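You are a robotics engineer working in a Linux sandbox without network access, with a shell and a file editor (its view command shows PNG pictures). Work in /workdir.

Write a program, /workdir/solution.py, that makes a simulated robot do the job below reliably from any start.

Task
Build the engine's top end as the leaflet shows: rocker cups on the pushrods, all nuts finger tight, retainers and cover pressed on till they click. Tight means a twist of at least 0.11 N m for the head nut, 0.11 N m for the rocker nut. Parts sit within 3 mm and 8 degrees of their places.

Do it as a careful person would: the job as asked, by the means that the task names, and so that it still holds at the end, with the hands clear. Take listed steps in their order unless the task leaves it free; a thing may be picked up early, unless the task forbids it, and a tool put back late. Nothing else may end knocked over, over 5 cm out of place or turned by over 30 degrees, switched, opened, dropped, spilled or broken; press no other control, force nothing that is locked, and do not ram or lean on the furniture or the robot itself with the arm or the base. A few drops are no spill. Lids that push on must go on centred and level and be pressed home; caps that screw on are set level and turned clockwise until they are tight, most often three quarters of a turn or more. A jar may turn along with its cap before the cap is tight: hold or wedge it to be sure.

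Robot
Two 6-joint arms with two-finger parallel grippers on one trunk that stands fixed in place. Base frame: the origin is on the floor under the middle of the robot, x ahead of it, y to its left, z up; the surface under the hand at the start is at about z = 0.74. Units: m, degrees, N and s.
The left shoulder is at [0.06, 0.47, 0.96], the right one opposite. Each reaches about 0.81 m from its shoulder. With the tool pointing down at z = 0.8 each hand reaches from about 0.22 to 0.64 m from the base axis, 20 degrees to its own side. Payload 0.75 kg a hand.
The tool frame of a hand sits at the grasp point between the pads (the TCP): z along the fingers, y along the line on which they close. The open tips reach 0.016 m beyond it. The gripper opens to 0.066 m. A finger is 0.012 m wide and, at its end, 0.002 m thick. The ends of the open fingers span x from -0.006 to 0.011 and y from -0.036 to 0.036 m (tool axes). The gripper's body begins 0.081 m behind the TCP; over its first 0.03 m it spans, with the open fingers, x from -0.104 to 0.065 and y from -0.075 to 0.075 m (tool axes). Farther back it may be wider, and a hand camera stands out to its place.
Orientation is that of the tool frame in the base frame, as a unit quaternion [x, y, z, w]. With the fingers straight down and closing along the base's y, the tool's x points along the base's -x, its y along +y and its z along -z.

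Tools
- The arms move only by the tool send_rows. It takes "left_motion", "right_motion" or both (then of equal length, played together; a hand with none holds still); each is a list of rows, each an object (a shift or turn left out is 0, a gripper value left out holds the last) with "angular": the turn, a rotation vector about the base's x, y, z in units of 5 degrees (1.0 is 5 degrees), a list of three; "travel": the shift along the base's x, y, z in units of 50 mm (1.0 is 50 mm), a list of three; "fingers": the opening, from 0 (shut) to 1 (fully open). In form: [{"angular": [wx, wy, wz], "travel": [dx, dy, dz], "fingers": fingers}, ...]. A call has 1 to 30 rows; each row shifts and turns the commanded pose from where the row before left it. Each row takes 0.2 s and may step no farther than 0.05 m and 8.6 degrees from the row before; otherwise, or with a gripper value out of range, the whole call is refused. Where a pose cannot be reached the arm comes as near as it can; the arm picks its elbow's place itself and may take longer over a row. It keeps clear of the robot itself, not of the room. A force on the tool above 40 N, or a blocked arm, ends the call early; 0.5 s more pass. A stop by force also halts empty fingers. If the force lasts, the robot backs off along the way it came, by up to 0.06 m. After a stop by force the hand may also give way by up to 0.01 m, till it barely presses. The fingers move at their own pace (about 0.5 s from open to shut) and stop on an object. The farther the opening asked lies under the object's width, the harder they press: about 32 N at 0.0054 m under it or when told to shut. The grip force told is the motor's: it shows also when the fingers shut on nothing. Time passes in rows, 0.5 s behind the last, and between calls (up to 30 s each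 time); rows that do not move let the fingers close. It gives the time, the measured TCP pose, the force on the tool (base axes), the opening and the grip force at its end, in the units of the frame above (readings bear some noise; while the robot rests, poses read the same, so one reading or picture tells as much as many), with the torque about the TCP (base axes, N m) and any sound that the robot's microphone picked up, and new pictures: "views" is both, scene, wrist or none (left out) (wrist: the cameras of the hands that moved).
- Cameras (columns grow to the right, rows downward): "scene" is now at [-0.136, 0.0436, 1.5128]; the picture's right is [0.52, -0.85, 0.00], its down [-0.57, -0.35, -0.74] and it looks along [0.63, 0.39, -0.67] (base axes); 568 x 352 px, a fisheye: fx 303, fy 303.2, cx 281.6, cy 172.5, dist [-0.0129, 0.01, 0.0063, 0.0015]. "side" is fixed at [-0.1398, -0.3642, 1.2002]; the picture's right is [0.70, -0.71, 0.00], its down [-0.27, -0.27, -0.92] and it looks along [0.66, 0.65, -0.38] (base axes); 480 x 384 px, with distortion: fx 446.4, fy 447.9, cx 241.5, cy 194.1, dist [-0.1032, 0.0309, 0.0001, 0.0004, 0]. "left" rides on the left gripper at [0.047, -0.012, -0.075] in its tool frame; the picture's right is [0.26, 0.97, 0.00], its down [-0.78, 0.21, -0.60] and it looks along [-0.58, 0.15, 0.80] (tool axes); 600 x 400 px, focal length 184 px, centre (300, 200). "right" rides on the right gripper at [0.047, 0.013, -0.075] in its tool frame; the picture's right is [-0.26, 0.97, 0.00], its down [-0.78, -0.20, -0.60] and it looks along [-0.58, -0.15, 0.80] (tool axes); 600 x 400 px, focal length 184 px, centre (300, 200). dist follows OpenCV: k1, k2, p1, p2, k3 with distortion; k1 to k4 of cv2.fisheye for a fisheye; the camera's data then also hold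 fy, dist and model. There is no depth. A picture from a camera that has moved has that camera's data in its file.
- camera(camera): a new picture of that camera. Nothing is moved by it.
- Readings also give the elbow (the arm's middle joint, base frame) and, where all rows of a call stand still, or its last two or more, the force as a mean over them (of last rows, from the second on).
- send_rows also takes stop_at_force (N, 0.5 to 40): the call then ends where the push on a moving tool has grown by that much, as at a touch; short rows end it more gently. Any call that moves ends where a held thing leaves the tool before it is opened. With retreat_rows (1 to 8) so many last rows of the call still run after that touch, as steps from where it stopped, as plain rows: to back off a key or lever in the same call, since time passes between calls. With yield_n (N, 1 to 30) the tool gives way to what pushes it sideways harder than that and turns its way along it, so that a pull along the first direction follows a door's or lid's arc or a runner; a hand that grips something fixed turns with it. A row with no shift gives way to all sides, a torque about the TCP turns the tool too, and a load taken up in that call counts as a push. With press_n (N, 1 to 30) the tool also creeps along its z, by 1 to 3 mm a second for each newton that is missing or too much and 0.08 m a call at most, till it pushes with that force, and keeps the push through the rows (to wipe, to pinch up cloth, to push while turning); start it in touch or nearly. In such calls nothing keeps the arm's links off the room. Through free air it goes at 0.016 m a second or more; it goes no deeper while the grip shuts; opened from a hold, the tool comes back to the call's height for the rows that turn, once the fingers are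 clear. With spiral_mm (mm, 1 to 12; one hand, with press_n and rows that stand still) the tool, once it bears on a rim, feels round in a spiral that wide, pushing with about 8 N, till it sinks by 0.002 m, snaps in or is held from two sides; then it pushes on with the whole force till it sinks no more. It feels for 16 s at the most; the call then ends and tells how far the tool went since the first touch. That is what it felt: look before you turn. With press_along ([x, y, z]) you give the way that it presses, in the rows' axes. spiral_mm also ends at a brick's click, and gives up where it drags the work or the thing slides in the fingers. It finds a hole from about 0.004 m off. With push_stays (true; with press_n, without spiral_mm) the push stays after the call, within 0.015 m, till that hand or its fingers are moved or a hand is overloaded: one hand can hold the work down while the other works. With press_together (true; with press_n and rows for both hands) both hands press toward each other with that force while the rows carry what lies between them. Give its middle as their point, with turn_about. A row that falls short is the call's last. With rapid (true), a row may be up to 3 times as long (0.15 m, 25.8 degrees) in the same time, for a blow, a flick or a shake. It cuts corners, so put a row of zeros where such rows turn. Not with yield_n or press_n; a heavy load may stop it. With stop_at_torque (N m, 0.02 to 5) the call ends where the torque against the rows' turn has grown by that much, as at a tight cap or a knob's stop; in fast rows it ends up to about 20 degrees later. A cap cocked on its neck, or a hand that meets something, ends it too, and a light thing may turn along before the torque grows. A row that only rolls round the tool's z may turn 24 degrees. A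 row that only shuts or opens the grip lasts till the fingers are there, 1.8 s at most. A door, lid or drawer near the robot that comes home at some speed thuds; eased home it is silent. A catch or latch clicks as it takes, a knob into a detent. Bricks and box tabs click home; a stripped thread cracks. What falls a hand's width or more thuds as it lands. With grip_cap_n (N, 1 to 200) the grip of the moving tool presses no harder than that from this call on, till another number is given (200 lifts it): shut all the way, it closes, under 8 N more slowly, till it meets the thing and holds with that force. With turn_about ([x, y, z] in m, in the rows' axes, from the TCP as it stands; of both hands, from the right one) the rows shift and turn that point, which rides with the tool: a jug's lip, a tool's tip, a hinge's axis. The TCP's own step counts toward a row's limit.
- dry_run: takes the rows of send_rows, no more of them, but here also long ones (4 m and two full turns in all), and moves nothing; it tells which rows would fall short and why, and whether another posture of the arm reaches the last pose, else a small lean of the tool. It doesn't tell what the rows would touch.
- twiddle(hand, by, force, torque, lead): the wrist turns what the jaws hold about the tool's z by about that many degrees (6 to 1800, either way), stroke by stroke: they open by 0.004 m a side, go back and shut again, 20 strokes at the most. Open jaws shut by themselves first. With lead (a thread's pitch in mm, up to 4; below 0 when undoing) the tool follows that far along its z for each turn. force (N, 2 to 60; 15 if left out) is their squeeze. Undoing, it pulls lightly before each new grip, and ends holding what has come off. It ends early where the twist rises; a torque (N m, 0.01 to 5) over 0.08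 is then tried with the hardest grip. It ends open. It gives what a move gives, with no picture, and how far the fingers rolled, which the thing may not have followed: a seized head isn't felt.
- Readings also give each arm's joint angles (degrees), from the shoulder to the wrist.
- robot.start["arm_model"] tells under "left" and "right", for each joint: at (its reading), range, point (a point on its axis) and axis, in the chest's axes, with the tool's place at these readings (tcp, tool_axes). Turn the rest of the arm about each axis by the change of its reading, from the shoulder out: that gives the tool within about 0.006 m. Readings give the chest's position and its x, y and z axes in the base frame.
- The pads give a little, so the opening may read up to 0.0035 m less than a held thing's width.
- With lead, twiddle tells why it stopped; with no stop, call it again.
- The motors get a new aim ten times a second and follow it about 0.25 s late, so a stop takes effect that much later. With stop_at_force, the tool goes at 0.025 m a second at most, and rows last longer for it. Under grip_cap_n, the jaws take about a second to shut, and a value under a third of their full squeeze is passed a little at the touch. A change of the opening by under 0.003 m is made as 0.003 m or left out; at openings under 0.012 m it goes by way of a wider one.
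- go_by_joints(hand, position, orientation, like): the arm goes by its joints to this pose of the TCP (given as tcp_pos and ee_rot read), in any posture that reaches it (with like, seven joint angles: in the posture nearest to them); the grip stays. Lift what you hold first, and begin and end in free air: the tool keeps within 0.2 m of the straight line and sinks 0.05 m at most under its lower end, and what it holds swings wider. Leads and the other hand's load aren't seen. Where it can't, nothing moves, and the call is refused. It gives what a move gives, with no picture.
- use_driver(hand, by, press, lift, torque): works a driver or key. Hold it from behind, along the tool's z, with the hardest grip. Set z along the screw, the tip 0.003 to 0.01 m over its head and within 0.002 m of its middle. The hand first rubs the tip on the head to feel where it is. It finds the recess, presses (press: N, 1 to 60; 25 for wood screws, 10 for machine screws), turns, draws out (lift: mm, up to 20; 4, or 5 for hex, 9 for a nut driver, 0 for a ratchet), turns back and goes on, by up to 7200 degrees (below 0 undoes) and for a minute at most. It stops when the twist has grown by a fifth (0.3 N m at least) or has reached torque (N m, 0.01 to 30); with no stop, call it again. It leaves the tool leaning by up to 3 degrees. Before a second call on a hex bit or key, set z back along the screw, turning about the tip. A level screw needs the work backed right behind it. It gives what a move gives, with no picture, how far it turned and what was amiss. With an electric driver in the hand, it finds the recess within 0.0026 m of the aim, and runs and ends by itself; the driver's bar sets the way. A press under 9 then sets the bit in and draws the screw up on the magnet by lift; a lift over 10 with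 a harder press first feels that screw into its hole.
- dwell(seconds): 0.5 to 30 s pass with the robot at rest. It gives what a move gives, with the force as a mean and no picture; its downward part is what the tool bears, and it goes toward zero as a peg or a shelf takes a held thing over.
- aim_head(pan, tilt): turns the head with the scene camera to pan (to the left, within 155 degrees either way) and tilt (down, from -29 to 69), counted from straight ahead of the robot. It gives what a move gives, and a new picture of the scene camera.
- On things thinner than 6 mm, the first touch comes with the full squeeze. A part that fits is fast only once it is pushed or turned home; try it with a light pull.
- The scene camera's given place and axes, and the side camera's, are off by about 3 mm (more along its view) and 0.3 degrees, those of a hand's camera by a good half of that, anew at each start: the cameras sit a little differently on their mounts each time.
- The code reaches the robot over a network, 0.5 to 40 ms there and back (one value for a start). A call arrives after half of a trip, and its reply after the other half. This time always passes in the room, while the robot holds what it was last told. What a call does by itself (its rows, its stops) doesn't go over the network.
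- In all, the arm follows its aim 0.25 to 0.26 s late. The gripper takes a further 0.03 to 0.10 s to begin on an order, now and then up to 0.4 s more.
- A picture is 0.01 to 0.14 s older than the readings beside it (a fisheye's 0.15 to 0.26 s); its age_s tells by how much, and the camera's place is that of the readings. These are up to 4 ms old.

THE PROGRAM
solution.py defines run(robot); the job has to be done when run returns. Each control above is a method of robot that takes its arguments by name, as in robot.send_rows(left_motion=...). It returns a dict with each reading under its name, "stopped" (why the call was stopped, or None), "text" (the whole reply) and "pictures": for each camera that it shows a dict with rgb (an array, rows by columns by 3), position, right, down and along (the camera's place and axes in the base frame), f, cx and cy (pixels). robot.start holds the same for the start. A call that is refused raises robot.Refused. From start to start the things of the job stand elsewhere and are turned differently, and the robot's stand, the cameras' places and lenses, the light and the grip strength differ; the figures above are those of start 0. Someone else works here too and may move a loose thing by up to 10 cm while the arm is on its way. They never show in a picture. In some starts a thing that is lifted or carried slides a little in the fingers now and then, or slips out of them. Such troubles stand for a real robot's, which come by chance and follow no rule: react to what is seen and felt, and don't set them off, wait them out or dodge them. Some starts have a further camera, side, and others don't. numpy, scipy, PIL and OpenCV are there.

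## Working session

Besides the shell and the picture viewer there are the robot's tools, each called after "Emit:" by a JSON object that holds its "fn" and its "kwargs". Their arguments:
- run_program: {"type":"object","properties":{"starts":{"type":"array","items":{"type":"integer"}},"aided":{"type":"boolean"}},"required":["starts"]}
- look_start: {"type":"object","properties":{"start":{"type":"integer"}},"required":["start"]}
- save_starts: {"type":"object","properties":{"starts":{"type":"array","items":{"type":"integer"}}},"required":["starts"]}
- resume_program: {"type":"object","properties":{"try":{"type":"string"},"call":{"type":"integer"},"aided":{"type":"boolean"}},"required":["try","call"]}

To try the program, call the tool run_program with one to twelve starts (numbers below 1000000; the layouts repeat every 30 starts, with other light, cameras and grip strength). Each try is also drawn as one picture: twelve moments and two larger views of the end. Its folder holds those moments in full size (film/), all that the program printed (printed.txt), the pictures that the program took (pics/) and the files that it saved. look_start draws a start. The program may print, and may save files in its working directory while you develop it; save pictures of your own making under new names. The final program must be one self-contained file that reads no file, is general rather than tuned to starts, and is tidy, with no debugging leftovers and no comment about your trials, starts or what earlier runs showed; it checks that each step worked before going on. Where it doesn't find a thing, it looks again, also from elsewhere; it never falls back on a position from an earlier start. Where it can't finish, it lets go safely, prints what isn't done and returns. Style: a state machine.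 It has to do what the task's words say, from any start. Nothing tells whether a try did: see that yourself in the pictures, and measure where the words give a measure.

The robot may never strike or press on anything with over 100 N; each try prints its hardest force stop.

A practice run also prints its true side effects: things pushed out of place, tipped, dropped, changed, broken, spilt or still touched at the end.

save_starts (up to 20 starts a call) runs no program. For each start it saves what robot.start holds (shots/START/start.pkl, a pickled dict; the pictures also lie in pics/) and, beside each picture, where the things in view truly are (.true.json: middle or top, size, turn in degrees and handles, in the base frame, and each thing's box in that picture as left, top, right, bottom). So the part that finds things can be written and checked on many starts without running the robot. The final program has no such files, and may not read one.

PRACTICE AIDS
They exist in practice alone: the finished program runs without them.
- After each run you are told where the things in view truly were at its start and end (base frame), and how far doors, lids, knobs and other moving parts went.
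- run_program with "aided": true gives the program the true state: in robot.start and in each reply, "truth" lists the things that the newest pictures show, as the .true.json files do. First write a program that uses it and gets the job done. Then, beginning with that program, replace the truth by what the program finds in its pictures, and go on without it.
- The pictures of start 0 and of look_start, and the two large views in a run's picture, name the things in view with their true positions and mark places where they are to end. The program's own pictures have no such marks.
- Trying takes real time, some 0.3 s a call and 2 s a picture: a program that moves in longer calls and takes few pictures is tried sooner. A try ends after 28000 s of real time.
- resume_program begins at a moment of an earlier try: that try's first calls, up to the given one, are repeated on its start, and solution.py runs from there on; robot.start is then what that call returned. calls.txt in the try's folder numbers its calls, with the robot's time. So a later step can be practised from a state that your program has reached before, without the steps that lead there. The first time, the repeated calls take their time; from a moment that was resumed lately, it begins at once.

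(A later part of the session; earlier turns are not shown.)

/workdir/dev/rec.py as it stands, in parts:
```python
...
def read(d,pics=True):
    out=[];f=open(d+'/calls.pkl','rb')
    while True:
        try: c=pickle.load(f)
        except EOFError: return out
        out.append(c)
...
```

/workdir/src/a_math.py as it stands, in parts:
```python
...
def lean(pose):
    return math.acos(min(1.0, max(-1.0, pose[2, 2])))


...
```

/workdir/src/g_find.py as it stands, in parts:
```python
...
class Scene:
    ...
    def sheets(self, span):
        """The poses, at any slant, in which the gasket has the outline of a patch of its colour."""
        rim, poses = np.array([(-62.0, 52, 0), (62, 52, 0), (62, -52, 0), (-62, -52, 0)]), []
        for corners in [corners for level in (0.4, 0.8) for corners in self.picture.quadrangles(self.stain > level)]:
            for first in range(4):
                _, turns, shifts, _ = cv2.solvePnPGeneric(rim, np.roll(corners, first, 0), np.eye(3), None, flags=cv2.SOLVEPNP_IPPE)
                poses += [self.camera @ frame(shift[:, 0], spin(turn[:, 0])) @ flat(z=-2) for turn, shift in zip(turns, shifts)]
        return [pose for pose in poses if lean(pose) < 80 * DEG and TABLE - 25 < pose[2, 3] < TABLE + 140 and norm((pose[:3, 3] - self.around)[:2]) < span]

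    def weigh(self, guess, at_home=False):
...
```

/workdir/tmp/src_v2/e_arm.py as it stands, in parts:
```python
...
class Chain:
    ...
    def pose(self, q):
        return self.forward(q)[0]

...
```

```bash
cd /workdir && python3 - <<'E'
p='src/g_find.py';s=open(p).read()
a="""        return [pose for pose in poses if lean(pose) < 80 * DEG and TABLE - 25 < pose[2, 3] < TABLE + 140 and norm((pose[:3, 3] - self.around)[:2]) < span]
"""
b="""        near = [pose for pose in poses if norm((pose[:3, 3] - self.around)[:2]) < span]
        return [pose for pose in near if lean(pose) < 80 * DEG and TABLE - 25 < pose[2, 3] < TABLE + 140]
"""
assert a in s
open(p,'w').write(s.replace(a,b))
E
cat src/d_vision.py src/e_arm.py
```

```text
# ------------------------------------------------------------------ seeing


# Log ratios against the table: red to green, brightness, blue to green; and how much they scatter.
TINTS = {
    "table": ((0.0, -0.1, 0.0), (0.06, 0.35, 0.05)),
    "copper": ((0.5, 0.0, -0.25), (0.12, 0.3, 0.09)),
    "metal": ((0.11, 0.1, 0.14), (0.07, 0.3, 0.05)),
    "wood": ((0.24, 0.38, -0.13), (0.08, 0.25, 0.07)),
    "red": ((1.0, -0.6, 0.06), (0.25, 0.4, 0.12)),
    "blue": ((-0.12, -0.25, 0.44), (0.13, 0.35, 0.12)),
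    "paper": ((0.07, 0.65, 0.16), (0.07, 0.13, 0.06)),
    "dark": ((0.2, -0.9, 0.16), (0.1, 0.3, 0.07)),
}


def sample(image, where):
    """Values of an image at an array of (column, row) places."""
    grid = np.ascontiguousarray(where, np.float32).reshape(len(where), -1, 2)
    values = cv2.remap(image, grid, None, cv2.INTER_LINEAR, borderMode=cv2.BORDER_CONSTANT)
    return values.reshape(where.shape[:-1] + image.shape[2:])


class Fit:
    """Where a shape was found: its pose in the camera's frame, and how well it fits."""

    def __init__(self, pose, offset, spread, support, length):
        self.pose = pose
        self.offset = offset      # from the guess, in sigmas
        self.spread = spread      # covariance of the offset
        self.support = support    # share of the visible outline that the picture bears out
        self.length = length      # of the visible outline, in pixels
        self.evidence = (support - 0.25) * length


class Picture:
    def __init__(self, data):
        self.rgb = np.asarray(data["rgb"])
        self.focal = np.array([data["f"], data.get("fy", data["f"])], float)
        self.centre = np.array([data["cx"], data["cy"]], float) - 0.5
        self.fisheye = np.array(data["dist"], float) if data.get("model") == "fisheye" else None
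        axes = Rotation.from_matrix(np.array([data["right"], data["down"], data["along"]]).T).as_matrix()
        self.pose = frame(np.array(data["position"]) * 1000, axes)
        self.free = np.zeros(self.rgb.shape[:2], np.uint8)
        self.free[2:-2, 2:-2] = 1
        self.colour = cv2.GaussianBlur(self.rgb.astype(np.float32), (0, 0), 0.6)
        self.du = cv2.Scharr(self.colour, cv2.CV_32F, 1, 0, scale=1 / 32)
        self.dv = cv2.Scharr(self.colour, cv2.CV_32F, 0, 1, scale=1 / 32)
        uu, vv, uv = (self.du ** 2).sum(2), (self.dv ** 2).sum(2), (self.du * self.dv).sum(2)
        self.faint = max(3.0, 2.5 * float(np.sqrt(np.percentile(uu + vv, 40))))
        self.grain = np.dstack([uu - vv, 2 * uv]) / (uu + vv + 4 * self.faint ** 2)[..., None]

    def project(self, points):
        z = np.maximum(points[..., 2:], 1.0)
        xy = points[..., :2] / z
        if self.fisheye is not None:
            r = np.maximum(norm(xy, axis=-1, keepdims=True), 1e-9)
            t = np.arctan(r)
            xy = xy / r * t * np.polyval(np.r_[self.fisheye[::-1], 1], t * t)
        return xy * self.focal + self.centre

    def is_free(self, pixels):
        return sample(self.free, np.round(pixels)[:, None])[:, 0] > 0

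    def cover(self, points, margin=2):
        """Takes the convex body round these points out of the picture's use."""
        corners = np.round(np.clip(self.project(points), -4000, 4000)).astype(np.int32)
        hull = cv2.convexHull(corners)
        cv2.fillConvexPoly(self.free, hull, 0)
        cv2.polylines(self.free, [hull], True, 0, 2 * margin)

    def without(self, shapes, screen):
        """The picture with the edges wiped out that belong to these shapes at their poses, but for those behind a screen."""
        keep, other = np.ones(self.free.shape, np.uint8), copy.copy(self)
        for shape, pose in shapes:
            points, directions, _ = self.outline(shape, pose, [screen] + [pair for pair in shapes if pair[0] is not shape])
            ends = [np.round(8 * self.project(carry(pose, points + way * directions))) for way in (-1.2, 1.2)]
            cv2.polylines(keep, np.stack(ends, 1).astype(np.int32), False, 0, 2, shift=3)
        other.du, other.dv, other.grain = (layer * keep[..., None] for layer in (self.du, self.dv, self.grain))
        return other

    def outline(self, shape, pose, screens=(), anywhere=False):
        """The visible contour points of a shape at pose: their places, their directions, and their pixel lengths."""
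        eye = inverse(pose)[:3, 3]
        points, directions, lengths = shape.contour(eye)
        seen = carry(pose, points)
        pixels = self.project(seen)
        keep = np.flatnonzero((seen[:, 2] > 15) & (lengths > 0) & (self.is_free(pixels) | anywhere))
        if len(keep):
            keep = keep[~shape.hides(eye, points[keep])]
        for screen, place in screens:
            back = inverse(place)
            keep = keep[~screen.hides(back[:3, 3], carry(back, seen[keep]), 0.8)]
        ahead = self.project(carry(pose, points[keep] + directions[keep] * 0.1))
        return points[keep], directions[keep], norm(ahead - pixels[keep], axis=1) * 10 * lengths[keep]

    def linearise(self, pose, points, directions, motions):
        """Pixels, normals there, and how the pixels move with each of the motions."""
        pixels = self.project(carry(pose, points))
        along = self.project(carry(pose, points + directions * 0.1)) - pixels
        normals = along[:, ::-1] * (1, -1) / (norm(along, axis=1, keepdims=True) + 1e-9)
        flow = [(self.project(carry(pose, points + 1e-3 * (m[:3] + np.cross(m[3:], points)))) - pixels) * 1e3 for m in motions.T]
        return pixels, normals, np.stack(flow, 2)

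    def nearest_edges(self, pixels, normals, reach):
        """For each pixel: how far along its normal the likeliest edge lies, and how clear that is (0 to 1)."""
        steps = np.arange(-reach - 0.5, reach + 0.6, 0.5)
        where = pixels[:, None] + steps[:, None] * normals[:, None]
        du, dv = sample(self.du, where), sample(self.dv, where)
        nu, nv = normals[:, 0, None, None], normals[:, 1, None, None]
        across, along = norm(du * nu + dv * nv, axis=2), norm(du * nv - dv * nu, axis=2)
        before, here, after = across[:, :-2], across[:, 1:-1], across[:, 2:]
        clear = np.maximum(here ** 2 - 3 * along[:, 1:-1] ** 2, 0) / (here ** 2 + 2 * self.faint ** 2)
        clear *= (here >= before) & (here > after)
        place = steps[1:-1] + np.clip(0.25 * (after - before) / (2 * here - before - after + 1e-6), -0.25, 0.25)
        best = (clear * here ** 0.3 * np.exp(-(place / reach) ** 2)).argmax(1)
        rows = np.arange(len(pixels))
        return place[rows, best], clear[rows, best]

    def refine(self, shape, guess, motions, offset, screens=(), reaches=(3.0, 2.5, 2.0, 1.5)):
        """Draws the shape on to the edges near it."""
        for i, reach in enumerate(reaches):
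            pose = moved(guess, motions @ offset)
            if i % 2 == 0:
                points, directions, lengths = self.outline(shape, pose, screens)
                if len(points) < 6:
                    return Fit(pose, offset, np.eye(len(offset)), 0.0, 0.0)
                share = np.minimum(lengths, 4.0)
            pixels, normals, flow = self.linearise(pose, points, directions, motions)
            slope = np.einsum("ni,nik->nk", normals, flow)
            gap, clear = self.nearest_edges(pixels, normals, reach)
            step = np.zeros(len(offset))
            for width in (0.7 * reach, 0.45 * reach, 0.35 * reach):
                weight = share * clear / (1 + ((gap - slope @ step) / width) ** 2) ** 2
                sureness = (slope.T * weight) @ slope + np.eye(len(offset))
                step = np.linalg.solve(sureness, slope.T @ (weight * gap) - offset)
            offset = offset + step
        support = share @ (np.minimum(1.5 * clear, 1) * np.exp(-(gap - slope @ step) ** 2)) / share.sum()
        return Fit(moved(guess, motions @ offset), offset, np.linalg.inv(sureness), support, share.sum())

    def candidates(self, shape, guess, motions, screens, count):
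        """Offsets, within three sigma of the guess, at which the shape's outline runs with the picture's edges."""
        points, directions, lengths = self.outline(shape, guess, screens)
        if len(points) < 6:
            return []
        pick = np.linspace(0, len(points) - 1, min(len(points), 260)).astype(int)
        share = np.minimum(lengths[pick], 4.0)
        share /= share.sum()
        pixels, normals, flow = self.linearise(guess, points[pick], directions[pick], motions)
        doubled = np.c_[normals[:, 0] ** 2 - normals[:, 1] ** 2, 2 * normals[:, 0] * normals[:, 1]] * share[:, None]
        slope = np.einsum("ni,nik->nk", normals, flow)
        sizes, ways = np.linalg.eigh((slope.T * share) @ slope)
        sizes, ways = np.sqrt(np.maximum(sizes[::-1], 1e-9)), ways[:, ::-1]
        grain = cv2.GaussianBlur(self.grain * self.free[..., None], (0, 0), 0.8)
        beam = np.zeros((1, len(sizes)))
        for i in np.flatnonzero(sizes > 0.4):
            n = min(int(3 * sizes[i] / 1.2), 24)
            steps = np.linspace(-3, 3, 2 * n + 1) if n else np.zeros(1)
            beam = (beam[:, None] + steps[:, None] * ways[:, i]).reshape(-1, len(sizes))
            beam = beam[norm(beam, axis=1) < 3.8]
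            if i:
                where = pixels + np.einsum("nik,bk->bni", flow, beam, optimize=True)
                score = (sample(grain, where) * doubled).sum((1, 2)) - 0.003 * (beam ** 2).sum(1)
                beam = beam[np.argsort(-score)[:150]]
        chosen = []
        for offset in beam:
            if len(chosen) < count and all(norm((offset - c) @ ways * sizes) > 2.2 for c in chosen):
                chosen.append(offset)
        return chosen

    def fit(self, shape, guess, motions, screens=(), count=4):
        """The best pose of a shape near a guess; motions are the one-sigma ways in which the guess may be wrong."""
        offsets = [np.zeros(motions.shape[1])] + self.candidates(shape, guess, motions, screens, count)
        fits = [self.refine(shape, guess, motions, offset, screens) for offset in offsets]
        length = max(f.length for f in fits)
        best = max(fits, key=lambda f: f.evidence - 0.004 * length * f.offset @ f.offset)
        return self.refine(shape, guess, motions, best.offset, screens, (2.0, 1.5))

    def balanced(self, table):
        """The colours as in TINTS; table lists points that lie mostly on the table."""
        level = np.log(self.colour + 12)
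        tint = level - level[..., 1:2] * (1, 0, 1)
        pixels = self.project(table)
        free = self.is_free(pixels) if len(pixels) else []
        seen = sample(tint, pixels[free][:, None])[:, 0] if np.sum(free) > 20 else tint[::9, ::9].reshape(-1, 3)
        green = seen[:, 0] + seen[:, 2]
        return tint - np.median(seen[(green < np.percentile(green, 60)) & (seen[:, 0] < np.percentile(seen[:, 0], 50))], axis=0)

    def tints(self, table):
        """For each colour in TINTS, how likely each pixel is to show it."""
        tint = self.balanced(table)
        odds = {name: np.exp(-0.5 * (((tint - middle) / width) ** 2).sum(2)) for name, (middle, width) in TINTS.items()}
        total = sum(odds.values()) + 0.02
        return {name: (value / total).astype(np.float32) for name, value in odds.items()}

    def stain(self, kind, table):
        """How much each pixel has the colour of a kind of thing: steel is bluer than both wood and table, brass yellower."""
        if kind.tints:
            tints = self.tints(table)
            return (tints[kind.tints[0][0]] + 0.7 * tints["wood"] * (kind is GASKET)) * self.free    # shining copper is as pale as wood
        blue = self.balanced(table) @ (0.385, 0, 0.923)
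        return np.clip(-blue / 0.15 - 0.7 if kind is HEAD_NUT else blue / 0.08 - 0.4, 0, 1).astype(np.float32) * self.free

    def stands_out(self, stain, points):
        """By how much more a stain fills the convex body round these points than a band round that."""
        mask = np.zeros_like(self.free)
        cv2.fillConvexPoly(mask, cv2.convexHull(np.round(np.clip(self.project(points), -4000, 4000)).astype(np.int32)), 1)
        band = cv2.dilate(mask, np.ones((9, 9), np.uint8)) - cv2.dilate(mask, np.ones((3, 3), np.uint8))
        inside, outside = ((stain * area).sum() / ((self.free * area).sum() + 1) for area in (mask, band))
        return inside - outside

    def quadrangles(self, mask):
        """The biggest patches of a mask, shorn of thin limbs: the rays along which their four longest sides meet."""
        patches = cv2.findContours(mask.astype(np.uint8), cv2.RETR_EXTERNAL, cv2.CHAIN_APPROX_SIMPLE)[0]
        for patch in sorted(patches, key=cv2.contourArea)[-3:]:
            brush = cv2.getStructuringElement(cv2.MORPH_ELLIPSE, (int(math.sqrt(cv2.contourArea(patch)) / 4) | 1,) * 2)
            body = cv2.morphologyEx(cv2.fillPoly(np.zeros_like(self.free), [patch], 1), cv2.MORPH_OPEN, brush)
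            hull = cv2.approxPolyDP(cv2.convexHull(cv2.findNonZero(body)), 1.5, True)[:, 0] if body.sum() > 400 else []
            if len(hull) >= 4:
                rays = np.c_[(hull - self.centre) / self.focal, np.ones(len(hull))]
                sides = np.cross(rays, np.roll(rays, 1, 0))
                sides = sides[np.sort(norm(sides[:, :2], axis=1).argsort()[-4:])]
                corners = np.cross(sides, np.roll(sides, 1, 0))
                if (abs(corners[:, :2]) < 3 * abs(corners[:, 2:])).all():
                    yield corners[:, :2] / corners[:, 2:]

    def sweep(self, shape, camera, guesses, span, step):
        """For each guess, the pose near it at which the shape's outline runs best with the picture's edges; the best first."""
        shifts = np.mgrid[-span:span + 0.1:step, -span:span + 0.1:step, 0:1].reshape(3, -1).T
        grain = cv2.GaussianBlur(self.grain * self.free[..., None], (0, 0), 0.8)
        back, found = inverse(camera), []
        for pose in guesses:
            points, directions, lengths = self.outline(shape, back @ pose, anywhere=True)
            if len(points) < 6:
                continue
            pick = np.linspace(0, len(points) - 1, min(len(points), 200)).astype(int)
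            _, normals, _ = self.linearise(back @ pose, points[pick], directions[pick], np.eye(6)[:, :1])
            share = np.minimum(lengths[pick], 4.0)
            doubled = np.c_[normals[:, 0] ** 2 - normals[:, 1] ** 2, 2 * normals[:, 0] * normals[:, 1]] * share[:, None]
            where = self.project(carry(back @ pose, points[pick]) + (shifts @ back[:3, :3].T)[:, None])
            score = (sample(grain, where) * doubled).sum((1, 2)) / share.sum()
            found.append((score.max(), frame(pose[:3, 3] + shifts[score.argmax()], pose[:3, :3])))
        return sorted(found, key=lambda f: -f[0])
# ------------------------------------------------------------------ the arm

MOVING = [0, 1, 3, 4, 5, 6]
WRIST = 200.0    # from the wrist's middle to the grasp point
GIVE = np.radians([0.14, 0.14, 0.13, 0.6, 0.4, 0.0])    # how far each joint bends per N m
REACH = 596.0    # from the shoulder to the wrist, short of a straight elbow


class Chain:
    """The joints of the left arm, as the robot describes them."""

    def __init__(self, start):
        model = start["arm_model"]["left"]
        chest = frame(np.array(start["chest position"]) * 1000)
        self.rest = np.radians(model["at"])[MOVING]
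        self.limits = np.radians(model["range"])[MOVING]
        self.points = carry(chest, np.array(model["point"])[MOVING] * 1000)
        self.axes = np.array([unit(model["axis"][j]) for j in MOVING])
        self.tool = chest @ frame(np.array(model["tcp"]) * 1000, Rotation.from_matrix(np.array(model["tool_axes"]).T).as_matrix())
        self.shoulder = self.points[1]

    def forward(self, q):
        """The tool's pose, and the motion that each joint gives it (base frame, about the grasp point)."""
        turn, shift, points, axes = np.eye(3), np.zeros(3), np.zeros((6, 3)), np.zeros((6, 3))
        for j in range(6):
            points[j], axes[j] = turn @ self.points[j] + shift, turn @ self.axes[j]
            turn = turn @ spin(self.axes[j] * (q[j] - self.rest[j]))
            shift = points[j] - turn @ self.points[j]
        pose = frame(shift, turn) @ self.tool
        return pose, np.c_[np.cross(axes, pose[:3, 3] - points), axes].T

    def pose(self, q):
        return self.forward(q)[0]

    def loads(self, q):
        """How hard the hand's weight turns each joint: the lever, in units of 0.3 m."""
        pose, motions = self.forward(q)
        return -(motions[2] + np.cross(motions[3:].T, -120 * pose[:3, 2])[:, 2]) / 300

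    def seed(self, pose):
        """Joint angles with the elbow up that bring the tool near to pose."""
        away = pose[:3, 3] - WRIST * pose[:3, 2] - self.shoulder
        bearing = math.atan2(away[1], away[0])
        bend = math.acos(min(norm(away) / 606, 0.99))
        rise = math.atan2(away[2], norm(away[:2]))
        return np.array([-bearing, 78.7 * DEG - bend - rise, 11.3 * DEG + 2 * bend, 0, 90 * DEG + rise - bend, wrap(facing(pose) - bearing)])


class Stiction:
    """How far the aim of each joint must lead before the joint follows; learnt from every free move."""

    def __init__(self, chain):
        self.chain = chain
        self.payload = 0.0
        self.terms = np.radians([[0, 0.2, -0.3, 0, -0.1, 0],         # sag
                                 [0, -1.0, 0, 0, -0.1, 0],           # sag by the hand's weight
                                 [0, -0.3, -0.2, -1.0, -0.7, 0],     # sag by the payload
                                 [0.15, 0.45, 0.4, 0.15, 0.3, 0.2],  # friction
                                 [0, 0.5, 0.1, 0, 0.1, 0],           # friction by the hand's weight
                                 [0, 0.1, 0.05, 0.2, 0.1, 0]]).T     # friction by the payload
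        sizes = [(0.3, 0.4, 0.2 if j < 3 else 0.8, 0.2, 0.25, 0.1 if j < 3 else 0.3) for j in range(6)]
        self.spread = np.array([np.diag(np.radians(size) ** 2) for size in sizes])

    def features(self, q, ways):
        loads, torques = self.chain.loads(q), -self.payload * self.chain.forward(q)[1][2] / 1000
        return np.c_[np.ones(6), loads, torques, ways, ways * abs(loads), ways * abs(torques)]

    def lead(self, q, ways):
        return (self.features(q, ways) * self.terms).sum(1)

    def learn(self, q, ways, leads):
        self.spread += np.diag(np.radians([0.025, 0.005, 0, 0.02, 0.005, 0]) ** 2)
        for j, feature in enumerate(self.features(q, ways)):
            if ways[j]:
                gain = self.spread[j] @ feature / (feature @ self.spread[j] @ feature + (0.17 * DEG) ** 2)
                self.terms[j] += gain * (leads[j] - feature @ self.terms[j])
                self.spread[j] -= np.outer(gain, feature @ self.spread[j])


class Arm:
    """Moves the left arm by its joint angles, leading each joint's aim through its friction."""

    def __init__(self, robot):
        self.robot = robot
        self.chain = Chain(robot.start)
        self.stiction = Stiction(self.chain)
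        self.clicks = 0
        self.take(robot.start)
        self.aim, self.commanded = self.q.copy(), self.chain.pose(self.q)
        self.owed = np.zeros(6)    # what each joint was asked for and has not yet followed

    def take(self, reply):
        """Notes a reply; the rounded joint angles are sharpened with the tool's pose."""
        q = np.radians(reply["left_joint angles"])[MOVING]
        read = frame(np.array(reply["left_tcp_pos"]) * 1000, Rotation.from_quat(reply["left_ee_rot"]).as_matrix())
        pose, motions = self.chain.forward(q)
        weights = np.r_[np.full(3, 1 / 0.06), np.full(3, 1 / (0.06 * DEG))]
        slope = np.r_[motions * weights[:, None], np.eye(6) / (0.04 * DEG)]
        self.q = q + np.linalg.lstsq(slope, np.r_[difference(read, pose) * weights, np.zeros(6)], rcond=None)[0]
        self.reply = reply
        self.gap = reply["left_finger_gap"] * 1000
        self.clicks += any(sound in str(reply.get("heard")) for sound in ("snap", "click"))
        return reply

    def row(self, step):
        """The robot takes a row to 0.1 mm and 0.01 degrees; what is rounded off is made up in the next one."""
        shift, turn = step[:3].round(1), (step[3:] / DEG).round(2)
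        self.commanded = nudged(self.commanded, np.r_[shift, turn * DEG])
        return {"travel": (shift / 50).tolist(), "angular": (turn / 5).tolist()}

    def rows(self, aims):
        rows = []
        for aim in aims:
            step = difference(self.chain.pose(aim), self.commanded)
            parts = int(max(norm(step[:3]) / 46, norm(step[3:]) / (8 * DEG))) + 1
            for share in np.arange(1, parts + 1) / parts:
                rows.append(self.row(difference(self.chain.pose(self.aim + share * (aim - self.aim)), self.commanded)))
            self.aim = aim
        return rows

    def send(self, rows, look=False, **options):
        """Tells whether the rows ran to their end."""
        for first in range(0, len(rows), 30):
            views = "wrist" if look and first + 30 >= len(rows) else "none"
            reply = self.take(self.robot.send_rows(left_motion=rows[first:first + 30], views=views, **options))
            if reply["stopped"] or "out of reach" in reply["text"]:
                self.relax()
                return False
        return True

    def relax(self):
        """Aims the arm where it stands, so that it presses on nothing and its aim is known."""
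        self.aim, self.owed = self.q + self.stiction.lead(self.q, np.zeros(6)), np.zeros(6)
        pose = self.commanded = self.chain.pose(self.aim)
        try:
            self.take(self.robot.go_by_joints(hand="left", position=(pose[:3, 3] / 1000).tolist(),
                                              orientation=Rotation.from_matrix(pose[:3, :3]).as_quat().tolist(),
                                              like=np.insert(np.degrees(self.q), 2, 0.0).tolist()))
        except self.robot.Refused:
            self.aim, self.commanded = self.q.copy(), self.chain.pose(self.q)

    def follow(self, path, opening=None, look=False, free=True):
        """Runs through a list of joint angles, one for each row; free says that the hand will touch nothing."""
        path, ways, aims = np.r_[[self.q], path], np.zeros(6), []
        fine = (np.ptp(path, axis=0) < 0.6 * DEG) & (self.owed * (path[-1] - path[0]) > 0)
        extra = self.owed * fine
        for q, step in zip(path[1:], np.diff(path, axis=0)):
            ways = np.where(abs(step) > 1e-5, np.sign(step), ways)
            if not aims:
                aims.append(self.q + self.stiction.lead(self.q, 0.8 * ways))
            aims.append(q + self.stiction.lead(q, ways) + extra)
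        rows = self.rows(aims) + [{}]
        if opening is not None:
            rows[len(rows) // 3]["fingers"] = opening / OPEN
        if not self.send(rows, look):
            return False
        free = free and not self.is_pressing()
        stuck = free & (abs(self.q - path[0]) < 0.04 * DEG)
        self.owed = stuck * np.clip(extra + 0.7 * (path[-1] - self.q), -0.3 * DEG, 0.3 * DEG)
        if free:
            turned = ((self.q - path) * ways).max(0) > 0.15 * DEG
            asked = ((path[-1] - path) * ways).max(0) > 0.3 * DEG
            self.stiction.learn(self.q, ways * (turned | asked), self.aim - self.q)
        return True

    def fingers(self, opening, look=False, **options):
        self.send([{"fingers": opening / OPEN}], look, **options)

    def spiral(self):
        """Feels round for a hole under a light push, and lets up again."""
        self.take(self.robot.send_rows(left_motion=[{}] * 10, press_n=8, press_along=[0, 0, -1], spiral_mm=3, views="none"))
        self.relax()

    def press(self, force):
        """Pushes straight down till it clicks or the push has grown to force. Each joint's aim leads by as much
        as the push bends it, so the tool neither leans nor drags sideways."""
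        start, clicks = self.q, self.clicks
        pose, motions = self.chain.forward(start)
        torques = -motions[2] / 1000
        for push in range(4, 2 * force, 4):
            q = start + np.linalg.solve(motions, np.eye(6)[2]) * (self.chain.pose(self.q)[2, 3] - pose[2, 3])
            aim = q + self.stiction.lead(q, np.clip(20 * torques, -1, 1)) + GIVE * torques * push
            if not self.send(self.rows([aim]) + [{}] * 2) or self.clicks > clicks or self.reply["left_ft_force"][2] > force:
                break
        self.relax()

    def roll(self, angle, sink=0.0, opening=None, look=False, **options):
        """Turns the last joint alone to an angle, after opening the fingers or letting the aim sink."""
        motions = self.chain.forward(self.aim)[1]
        rows = [] if opening is None else [{"fingers": opening / OPEN}]
        rows += self.rows([self.aim - sink * np.linalg.solve(motions, np.eye(6)[2])] if sink else [])
        turn = angle - self.aim[5]
        count = int(abs(turn) / (23 * DEG)) + 1
        axis = self.chain.forward(self.aim)[1][3:, 5]
        rows += [self.row(np.r_[0, 0, 0, axis * turn / count]) for _ in range(count)]
        self.aim = np.r_[self.aim[:5], angle]
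        return self.send(rows + [{}] * 2, look, **options)

    def is_pressing(self):
        return self.reply["left_ft_force"][2] > 6

    def twist(self):
        """How hard the last joint turns clockwise."""
        return np.array(self.reply["left_ft_torque"]) @ self.chain.forward(self.q)[1][3:, 5]
```

```bash
cd /workdir && cat src/h_hand.py src/i_survey.py
```

```text
# ------------------------------------------------------------------ moving the hand among the things


class Trouble(Exception):
    """A step did not work out."""


class Room:
    """All that the hand may run into; in a tight corner, things may have to give by a few millimetres."""

    def __init__(self, world, without=(), give=0.0):
        self.give = give
        self.items = [(thing.kind, inverse(world.pose(thing)), norm(thing.kind.skin, axis=1).max())
                      for thing in world.things if thing.parent != HAND and thing not in without] + [(PLINTH, np.eye(4), math.inf)]

    def clearance(self, points, sizes=0.0, enough=30.0):
        sizes = np.broadcast_to(sizes, len(points))
        least = min(enough, (points[:, 2] - TABLE - sizes).min())
        for kind, back, radius in self.items:
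            local = carry(back, points)
            near = norm(local, axis=1) - sizes < radius + least
            if near.any():
                least = min(least, (kind.shape.distance(local[near]) - sizes[near]).min() + self.give)
        return least

    def floor(self, points):
        """The height of what lies uppermost at each of these places."""
        tops = [kind.shape.top(carry(back, points)) + inverse(back)[2, 3] for kind, back, _ in self.items if kind not in (LEAFLET, PLINTH)]
        return np.max(tops + [np.full(len(points), TABLE)], axis=0)

    def bears(self, kind, pose):
        """Whether a thing at pose rests on something and runs into nothing."""
        return self.clearance(carry(raised(pose, 3.5), kind.skin)) > -2.0 and self.clearance(carry(pose, kind.skin)) < 3.0


class Hand:
    """The left hand: it goes to true poses, and looks."""

    def __init__(self, robot):
        self.robot = robot
        self.arm = Arm(robot)
        self.world = World(self.arm.chain, robot.start)
        self.picture = None
        self.grip_gap = 0.0    # between the pads, when they shut on what they hold

    @property
    def held(self):
        return next((thing for thing in self.world.things if thing.parent == HAND), None)

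    def has_lost_hold(self):
        return self.held and self.arm.gap < self.grip_gap - 3.5

    def bear(self, weight):
        """A change of the payload bends the arm in a way that the readings do not show."""
        change = weight - self.arm.stiction.payload
        self.world.spread[OFFSETS, OFFSETS] += np.diag(np.radians([0.005, 0.03, 0.03, 0.06, 0.06, 0.02]) * change) ** 2
        self.arm.stiction.payload = weight

    def note(self, look):
        """Takes in the arm's newest reply."""
        self.world.arm_is_at(self.arm.q)
        if look:
            data = self.arm.reply.get("pictures", {}).get("left") or self.robot.camera(camera="left")["pictures"]["left"]
            self.picture = Picture(data)
            self.world.study(self.picture, self.arm.gap)

    def look(self):
        self.arm.reply.pop("pictures", None)
        self.note(True)

    def follow(self, path, opening=None, look=False, free=True):
        done = self.arm.follow(path, opening, look, free)
        if self.has_lost_hold():
            self.note(False)
            raise Trouble(f"the {self.held.kind.name} has left the fingers")
        self.note(look)
        return done

    def fingers(self, opening, look=False, **options):
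        self.arm.fingers(opening, look, **options)
        self.note(look)

    def line(self, goal, step=8.0, point=(0, 0, TIP), still=0.7, **options):
        """Goes straight to goal. Wrist joints that would turn by less than `still` degrees stay at rest, since they
        move in jerks; so does a wrist that cannot follow. The arm's big joints bring a point of the tool to its place."""
        world, now, start = self.world, self.arm.q, self.world.tool()
        change = difference(goal, start)
        count = int(max(norm(change[:3]) / step, norm(change[3:]) / (6 * DEG))) + 1
        poses, path = [nudged(start, share * change) for share in np.arange(1, count + 1) / count], [now]
        for pose in poses:
            q = world.solve(pose, path[-1])
            path.append(path[-1] if q is None else q)
        path = np.array(path[1:])
        resting = abs(path[-1] - now) < np.radians([0, 0, 0, still, still, still])
        path[:, resting] = now[resting]
        path = [world.brought(q, point, carry(pose, point)) for q, pose in zip(path, poses)]
        if any(q is None for q in path):
            raise Trouble("a pose is out of reach")
        path = np.array(path)
        idle = abs(path - now).max(0) < 0.025 * DEG
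        path[:, idle] = now[idle]
        return self.follow(path, **options)

    def home_in(self, goal, beside, above, tries=4, step=3.0, point=(0, 0, TIP), free=True):
        """Goes to a goal that each new picture corrects, till a point of the tool is near enough to its place."""
        for _ in range(tries):
            self.line(goal(), step, point, look=True, free=free)
            miss = carry(self.world.tool(), point) - carry(goal(), point)
            if norm(miss[:2]) < beside and abs(miss[2]) < above:
                return
            if free and miss[2] > above and self.arm.is_pressing():
                return

    def drawn_in(self, pose):
        """The pose, drawn toward the shoulder as far as it takes to reach it."""
        away = pose[:3, 3] - WRIST * pose[:3, 2] - self.world.chain.shoulder
        allowed = math.sqrt(max((REACH - 16) ** 2 - away[2] ** 2, 0))
        return frame(pose[:3, 3] - unit(away * (1, 1, 0)) * max(0.0, norm(away[:2]) - allowed), pose[:3, :3])

    def risen(self, pose, q, height):
        """The joint readings that far over a pose; where the wrist cannot follow, it stays as it is."""
        if height < 1:
            return q
        pose = self.drawn_in(raised(pose, height))
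        above = self.world.solve(pose, q)
        return above if above is not None and abs(above - q).max() < 70 * DEG else self.world.brought(q, (0, 0, 0), pose[:3, 3])

    def body(self, gaps):
        points, sizes = (np.concatenate(part) for part in zip(*[hand_points(gap) for gap in gaps]))
        if self.held:
            skin = carry(self.held.pose, self.held.kind.skin)
            points, sizes = np.r_[points, skin], np.r_[sizes, np.zeros(len(skin))]
        return points, sizes

    def travel(self, goal, opening=None, look=True):
        """Goes to goal over everything: up, across and down, no higher than it has to."""
        world, room = self.world, Room(self.world)
        start, first, last = world.tool(), self.arm.q, world.solve(goal)
        if last is None:
            raise Trouble("a pose is out of reach")
        points, sizes = self.body([self.arm.gap] if opening is None else np.linspace(self.arm.gap, opening, 3))

        def clearance(q):
            return room.clearance(carry(world.tool(q), points), sizes)

        ends, best = (clearance(first), clearance(last)), (-1e9, None)
        low, high = sorted((start[2, 3], goal[2, 3]))
        for level in [low] + list(np.arange(high, max(high, TABLE + 340) + 1, 20)):
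            corners = [first]
            for pose, q in ((start, first), (goal, last)):
                corners.append(self.risen(pose, q, level - pose[2, 3]))
            if any(q is None for q in corners):
                continue
            path, way = self.timed(corners + [last])
            wanted = np.minimum(18, np.minimum(ends[0] - 1.5 + 0.25 * way, ends[1] - 1.5 + 0.25 * (way[-1] - way)))
            spare = min(clearance(q) - need for q, need in zip(path, wanted))
            if spare > best[0]:
                best = spare, path
            if spare > 0:
                break
        if best[0] < -12 or not self.follow(best[1], opening, look):
            world.shunned.append(goal)
            raise Trouble("the arm's way is barred")

    def usable(self, stances, opening=None):
        room, (points, sizes) = Room(self.world), self.body([opening or self.arm.gap])
        stances = [tool for tool in stances if self.world.solve(tool) is not None and not self.world.shuns(tool)]
        return [tool for tool in stances if room.clearance(carry(tool, points), sizes) > 14]

    def view(self, thing, stances, opening=None):
        """Goes to the one of these poses from which a thing is seen best, and looks."""
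        stances, shapes = self.usable(stances, opening), self.world.shapes()
        if stances:
            self.travel(max(stances, key=lambda tool: self.world.length_in_view(self.picture, thing, shapes, tool)), opening)

    def timed(self, corners):
        """Rows through a list of joint angles, slow at the corners; and the way covered at each row."""
        path, way = [], [0.0]
        for a, b in zip(corners, corners[1:]):
            change = difference(self.world.chain.pose(b), self.world.chain.pose(a))
            length = max(norm(change[:3]), 4.0 * abs(b - a).max() / DEG)
            if length > 0.5:
                count = int(length / 24 + 2.2)
                shares = (1 - np.cos(np.arange(1, count + 1) * math.pi / count)) / 2
                path += [a + share * (b - a) for share in shares]
                way += list(way[-1] + shares * length)
        return (path, np.array(way[1:])) if path else ([corners[-1]], np.zeros(1))
# ------------------------------------------------------------------ looking for things

RIGHT_REST = (300.0, -480.0, 1030.0)
LOOKOUT = frame((290, 500, 1080), pointing(0))
HEAD_AIMS = ((28, 48), (40, 52), (15, 44))


def stances_round(place, distances, heights, tilts):
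    """Poses of the tool all round a place, with the camera looking toward it."""
    return [frame(place + height * UP - distance * spin(yaw * UP)[:, 0], pointing(yaw, tilt * DEG))
            for yaw in np.radians(range(-150, 151, 30)) for distance in distances for height in heights for tilt in tilts]


class Scout:
    """Finds the big things with the head's camera, and all else with the hand's."""

    def __init__(self, robot, hand):
        self.robot, self.hand, self.world = robot, hand, hand.world
        self.table = WORK_AREA     # the places on the table that the arm reaches
        self.ground = WORK_AREA    # those amid the kit

    def clear_view(self):
        """Parks the right arm, which has no part in the work, and lifts the left one out of the head's view."""
        arm, reply = self.hand.arm, self.robot.start
        for _ in range(4):
            shift = np.array(RIGHT_REST) - np.array(reply["right_tcp_pos"]) * 1000
            count = int(norm(shift) / 30)
            if count:
                reply = arm.take(self.robot.send_rows(right_motion=[{"travel": (shift / (count + 1) / 50).tolist()}] * (count + 1), views="none"))
        arm.relax()
        self.hand.note(False)
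        self.hand.follow(self.hand.timed([arm.q, self.world.solve(LOOKOUT)])[0], OPEN)

    def find_big(self, things):
        """Looks for big things on the table, from three aims of the head if need be. Returns those not found."""
        world, missing = self.world, list(things)
        for pan, tilt in HEAD_AIMS:
            picture = Picture(self.robot.aim_head(pan=pan, tilt=tilt)["pictures"]["scene"])
            back = inverse(picture.pose)
            tints = picture.tints(carry(back, WORK_AREA[abs(WORK_AREA[:, :2] - (450, 350)).max(1) < 220]))
            places = table_places(picture, picture.pose, tints)
            places = places[norm((places - world.chain.shoulder)[:, :2], axis=1) < REACH + WRIST]
            self.table = places if self.table is WORK_AREA else np.unique(np.r_[self.table, places], axis=0)
            for thing in list(missing):
                for other in world.things:
                    if other.kind.tints and other.parent is None and other not in missing:
                        picture.cover(carry(back @ other.pose, other.kind.skin), 1)
                pose, support = find_from_afar(picture, picture.pose, tints, thing.kind, world.family(thing), (), places)
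                if support > 0.3:
                    world.put(thing, None, pose, slack((6, 6, 1), (0.1, 0.1, 1.5)))
                    missing.remove(thing)
            if not missing:
                break
        return missing

    def find_kit(self):
        world, kit = self.world, {}
        for kind in (BLOCK, TRAY, GASKET, COVER, LEAFLET, CYLINDER_HEAD):
            kit[kind] = [world.add(kind, np.eye(4))]
            kit[kind][0].watched = kind is not LEAFLET
        big = list(world.things)
        for kind, places in TRAY_PLACES.items():
            kit[kind] = [world.add(kind, flat(x, y), kit[TRAY][0]) for x, y in places]
        for thing in self.find_big(big):
            if thing.kind is not LEAFLET:
                raise Trouble(f"the {thing.kind.name} is nowhere to be seen")
            world.things.remove(thing)
        hull = cv2.convexHull(np.concatenate([carry(thing.pose, thing.kind.skin)[:, :2] for thing in big if thing.watched]).astype(np.float32))
        self.ground = np.array([place for place in WORK_AREA[::2] if cv2.pointPolygonTest(hull, place[:2], True) > 22])
        return kit

    def gauge_arm(self, kit):
        """Learns where the fingers are in the hand's picture, and how the arm's readings err."""
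        world, hand = self.world, self.hand
        block, tray = world.pose(kit[BLOCK][0])[:3, 3], carry(world.pose(kit[TRAY][0]), (0, 60, 0))
        world.observe(Picture(self.robot.camera(camera="left")["pictures"]["left"]), HAND, finger_shape(hand.arm.gap), least=0.3)
        hand.travel(frame((block[0] - 30, block[1], TABLE + 300), pointing(0)), look=False)
        picture = Picture(self.robot.camera(camera="left")["pictures"]["left"])
        world.mask_fingers(picture, hand.arm.gap)
        everything = Shape()
        for thing, shape in world.shapes().items():
            everything.add(shape, world.pose(thing))
        world.observe(picture, None, everything, least=0.25, blur=(4, 0.5), count=10)
        world.study(picture, hand.arm.gap)
        for (x, y, _), height, yaw, tilt in ((block, 230, -70, 5), (tray, 170, -40, 20), (block, 200, 50, 15), (block, 170, 0, 0)):
            goal = hand.drawn_in(frame((x, y, TABLE + height), pointing(yaw * DEG, tilt * DEG)))
            if world.solve(goal) is not None:
                hand.travel(goal)

    def find_anew(self, thing):
        """Finds a big thing that has been shifted, along with all that is on it."""
        before = heading(thing.pose)
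        self.hand.travel(LOOKOUT, look=False)
        if self.find_big([thing]):
            raise Trouble(f"the {thing.kind.name} is nowhere to be seen")
        if math.cos(heading(thing.pose) - before) < 0:
            self.world.take_as_turned(thing, flat(yaw=math.pi))
        for height in (300, 240):
            self.hand.travel(self.hand.drawn_in(frame((*thing.pose[:2, 3] - (40, 0), TABLE + height), pointing(0))))

    def tell_way_round(self, thing):
        """From afar a big thing looks much the same either way round; the hand's picture decides."""
        pose = self.world.pose(thing) @ flat(yaw=math.pi)
        self.world.reconsider(self.hand.picture, thing, pose, slack((5, 5, 1), (0.5, 0.5, 2)), 0.05)

    def aimed_at(self, place, distance, yaws):
        """Poses of the tool from which the camera has a place in its free view, beside the fingers."""
        toward = math.atan2(*(place - self.world.chain.shoulder)[1::-1])
        target = self.world.mount[:3, 3] + distance * unit((-0.2, 0.07, 1))
        turns = [pointing(toward + yaw * DEG, tilt * DEG) for tilt in (0, 15, 30, 45) for yaw in yaws]
        return [frame(place - axes @ target, axes) for axes in turns]

    def look_close(self, thing, pose, home=None, scene=None):
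        """Tells whether a thing is about at pose, and learns how it lies there."""
        kind, place = thing.kind, carry(pose, thing.kind.middle)
        self.world.lay(thing, pose)
        self.hand.view(thing, [tool for far in (135, 175) for tool in self.aimed_at(place, far + kind.size, range(-120, 121, 40))], OPEN)
        pose, score = Scene(self.world, self.hand.picture, thing, place, self.table).find(25 + kind.size / 3, home, other=scene)
        if score < (0.33 if kind.size < 50 else 0.44):
            return False
        self.world.lay(thing, pose)
        thing.least = FAINT
        return True

    def find_again(self, thing, around, home, refuted):
        """Looks for a stray thing from more and more places; refuted gathers the spots that turn out to be something else."""
        world, hand = self.world, self.hand
        around = np.r_[around[:2], TABLE + 10]
        lookouts = [(around, yaw) for yaw in (0, 75, -75)] + [(around + 130 * spin(bearing * DEG * UP)[:, 0], 0) for bearing in range(0, 360, 60)]
        for place, yaw in lookouts:
            stances = hand.usable([tool for far in (250, 320) for tool in self.aimed_at(place, far + thing.kind.size / 3, [yaw])], OPEN)
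            if stances:
                hand.travel(stances[0], OPEN)
            scene = Scene(world, hand.picture, thing, around, self.table)
            pose, score = scene.find(270, home, refuted)
            if score > 0.27:
                if self.look_close(thing, pose, home, scene):
                    return
                refuted.append(carry(pose, thing.kind.middle))
        if thing.kind.tints:
            hand.travel(LOOKOUT, look=False)
            if not self.find_big([thing]):
                return
        refuted.clear()
        raise Trouble(f"the {thing.kind.name} is nowhere to be seen")
```

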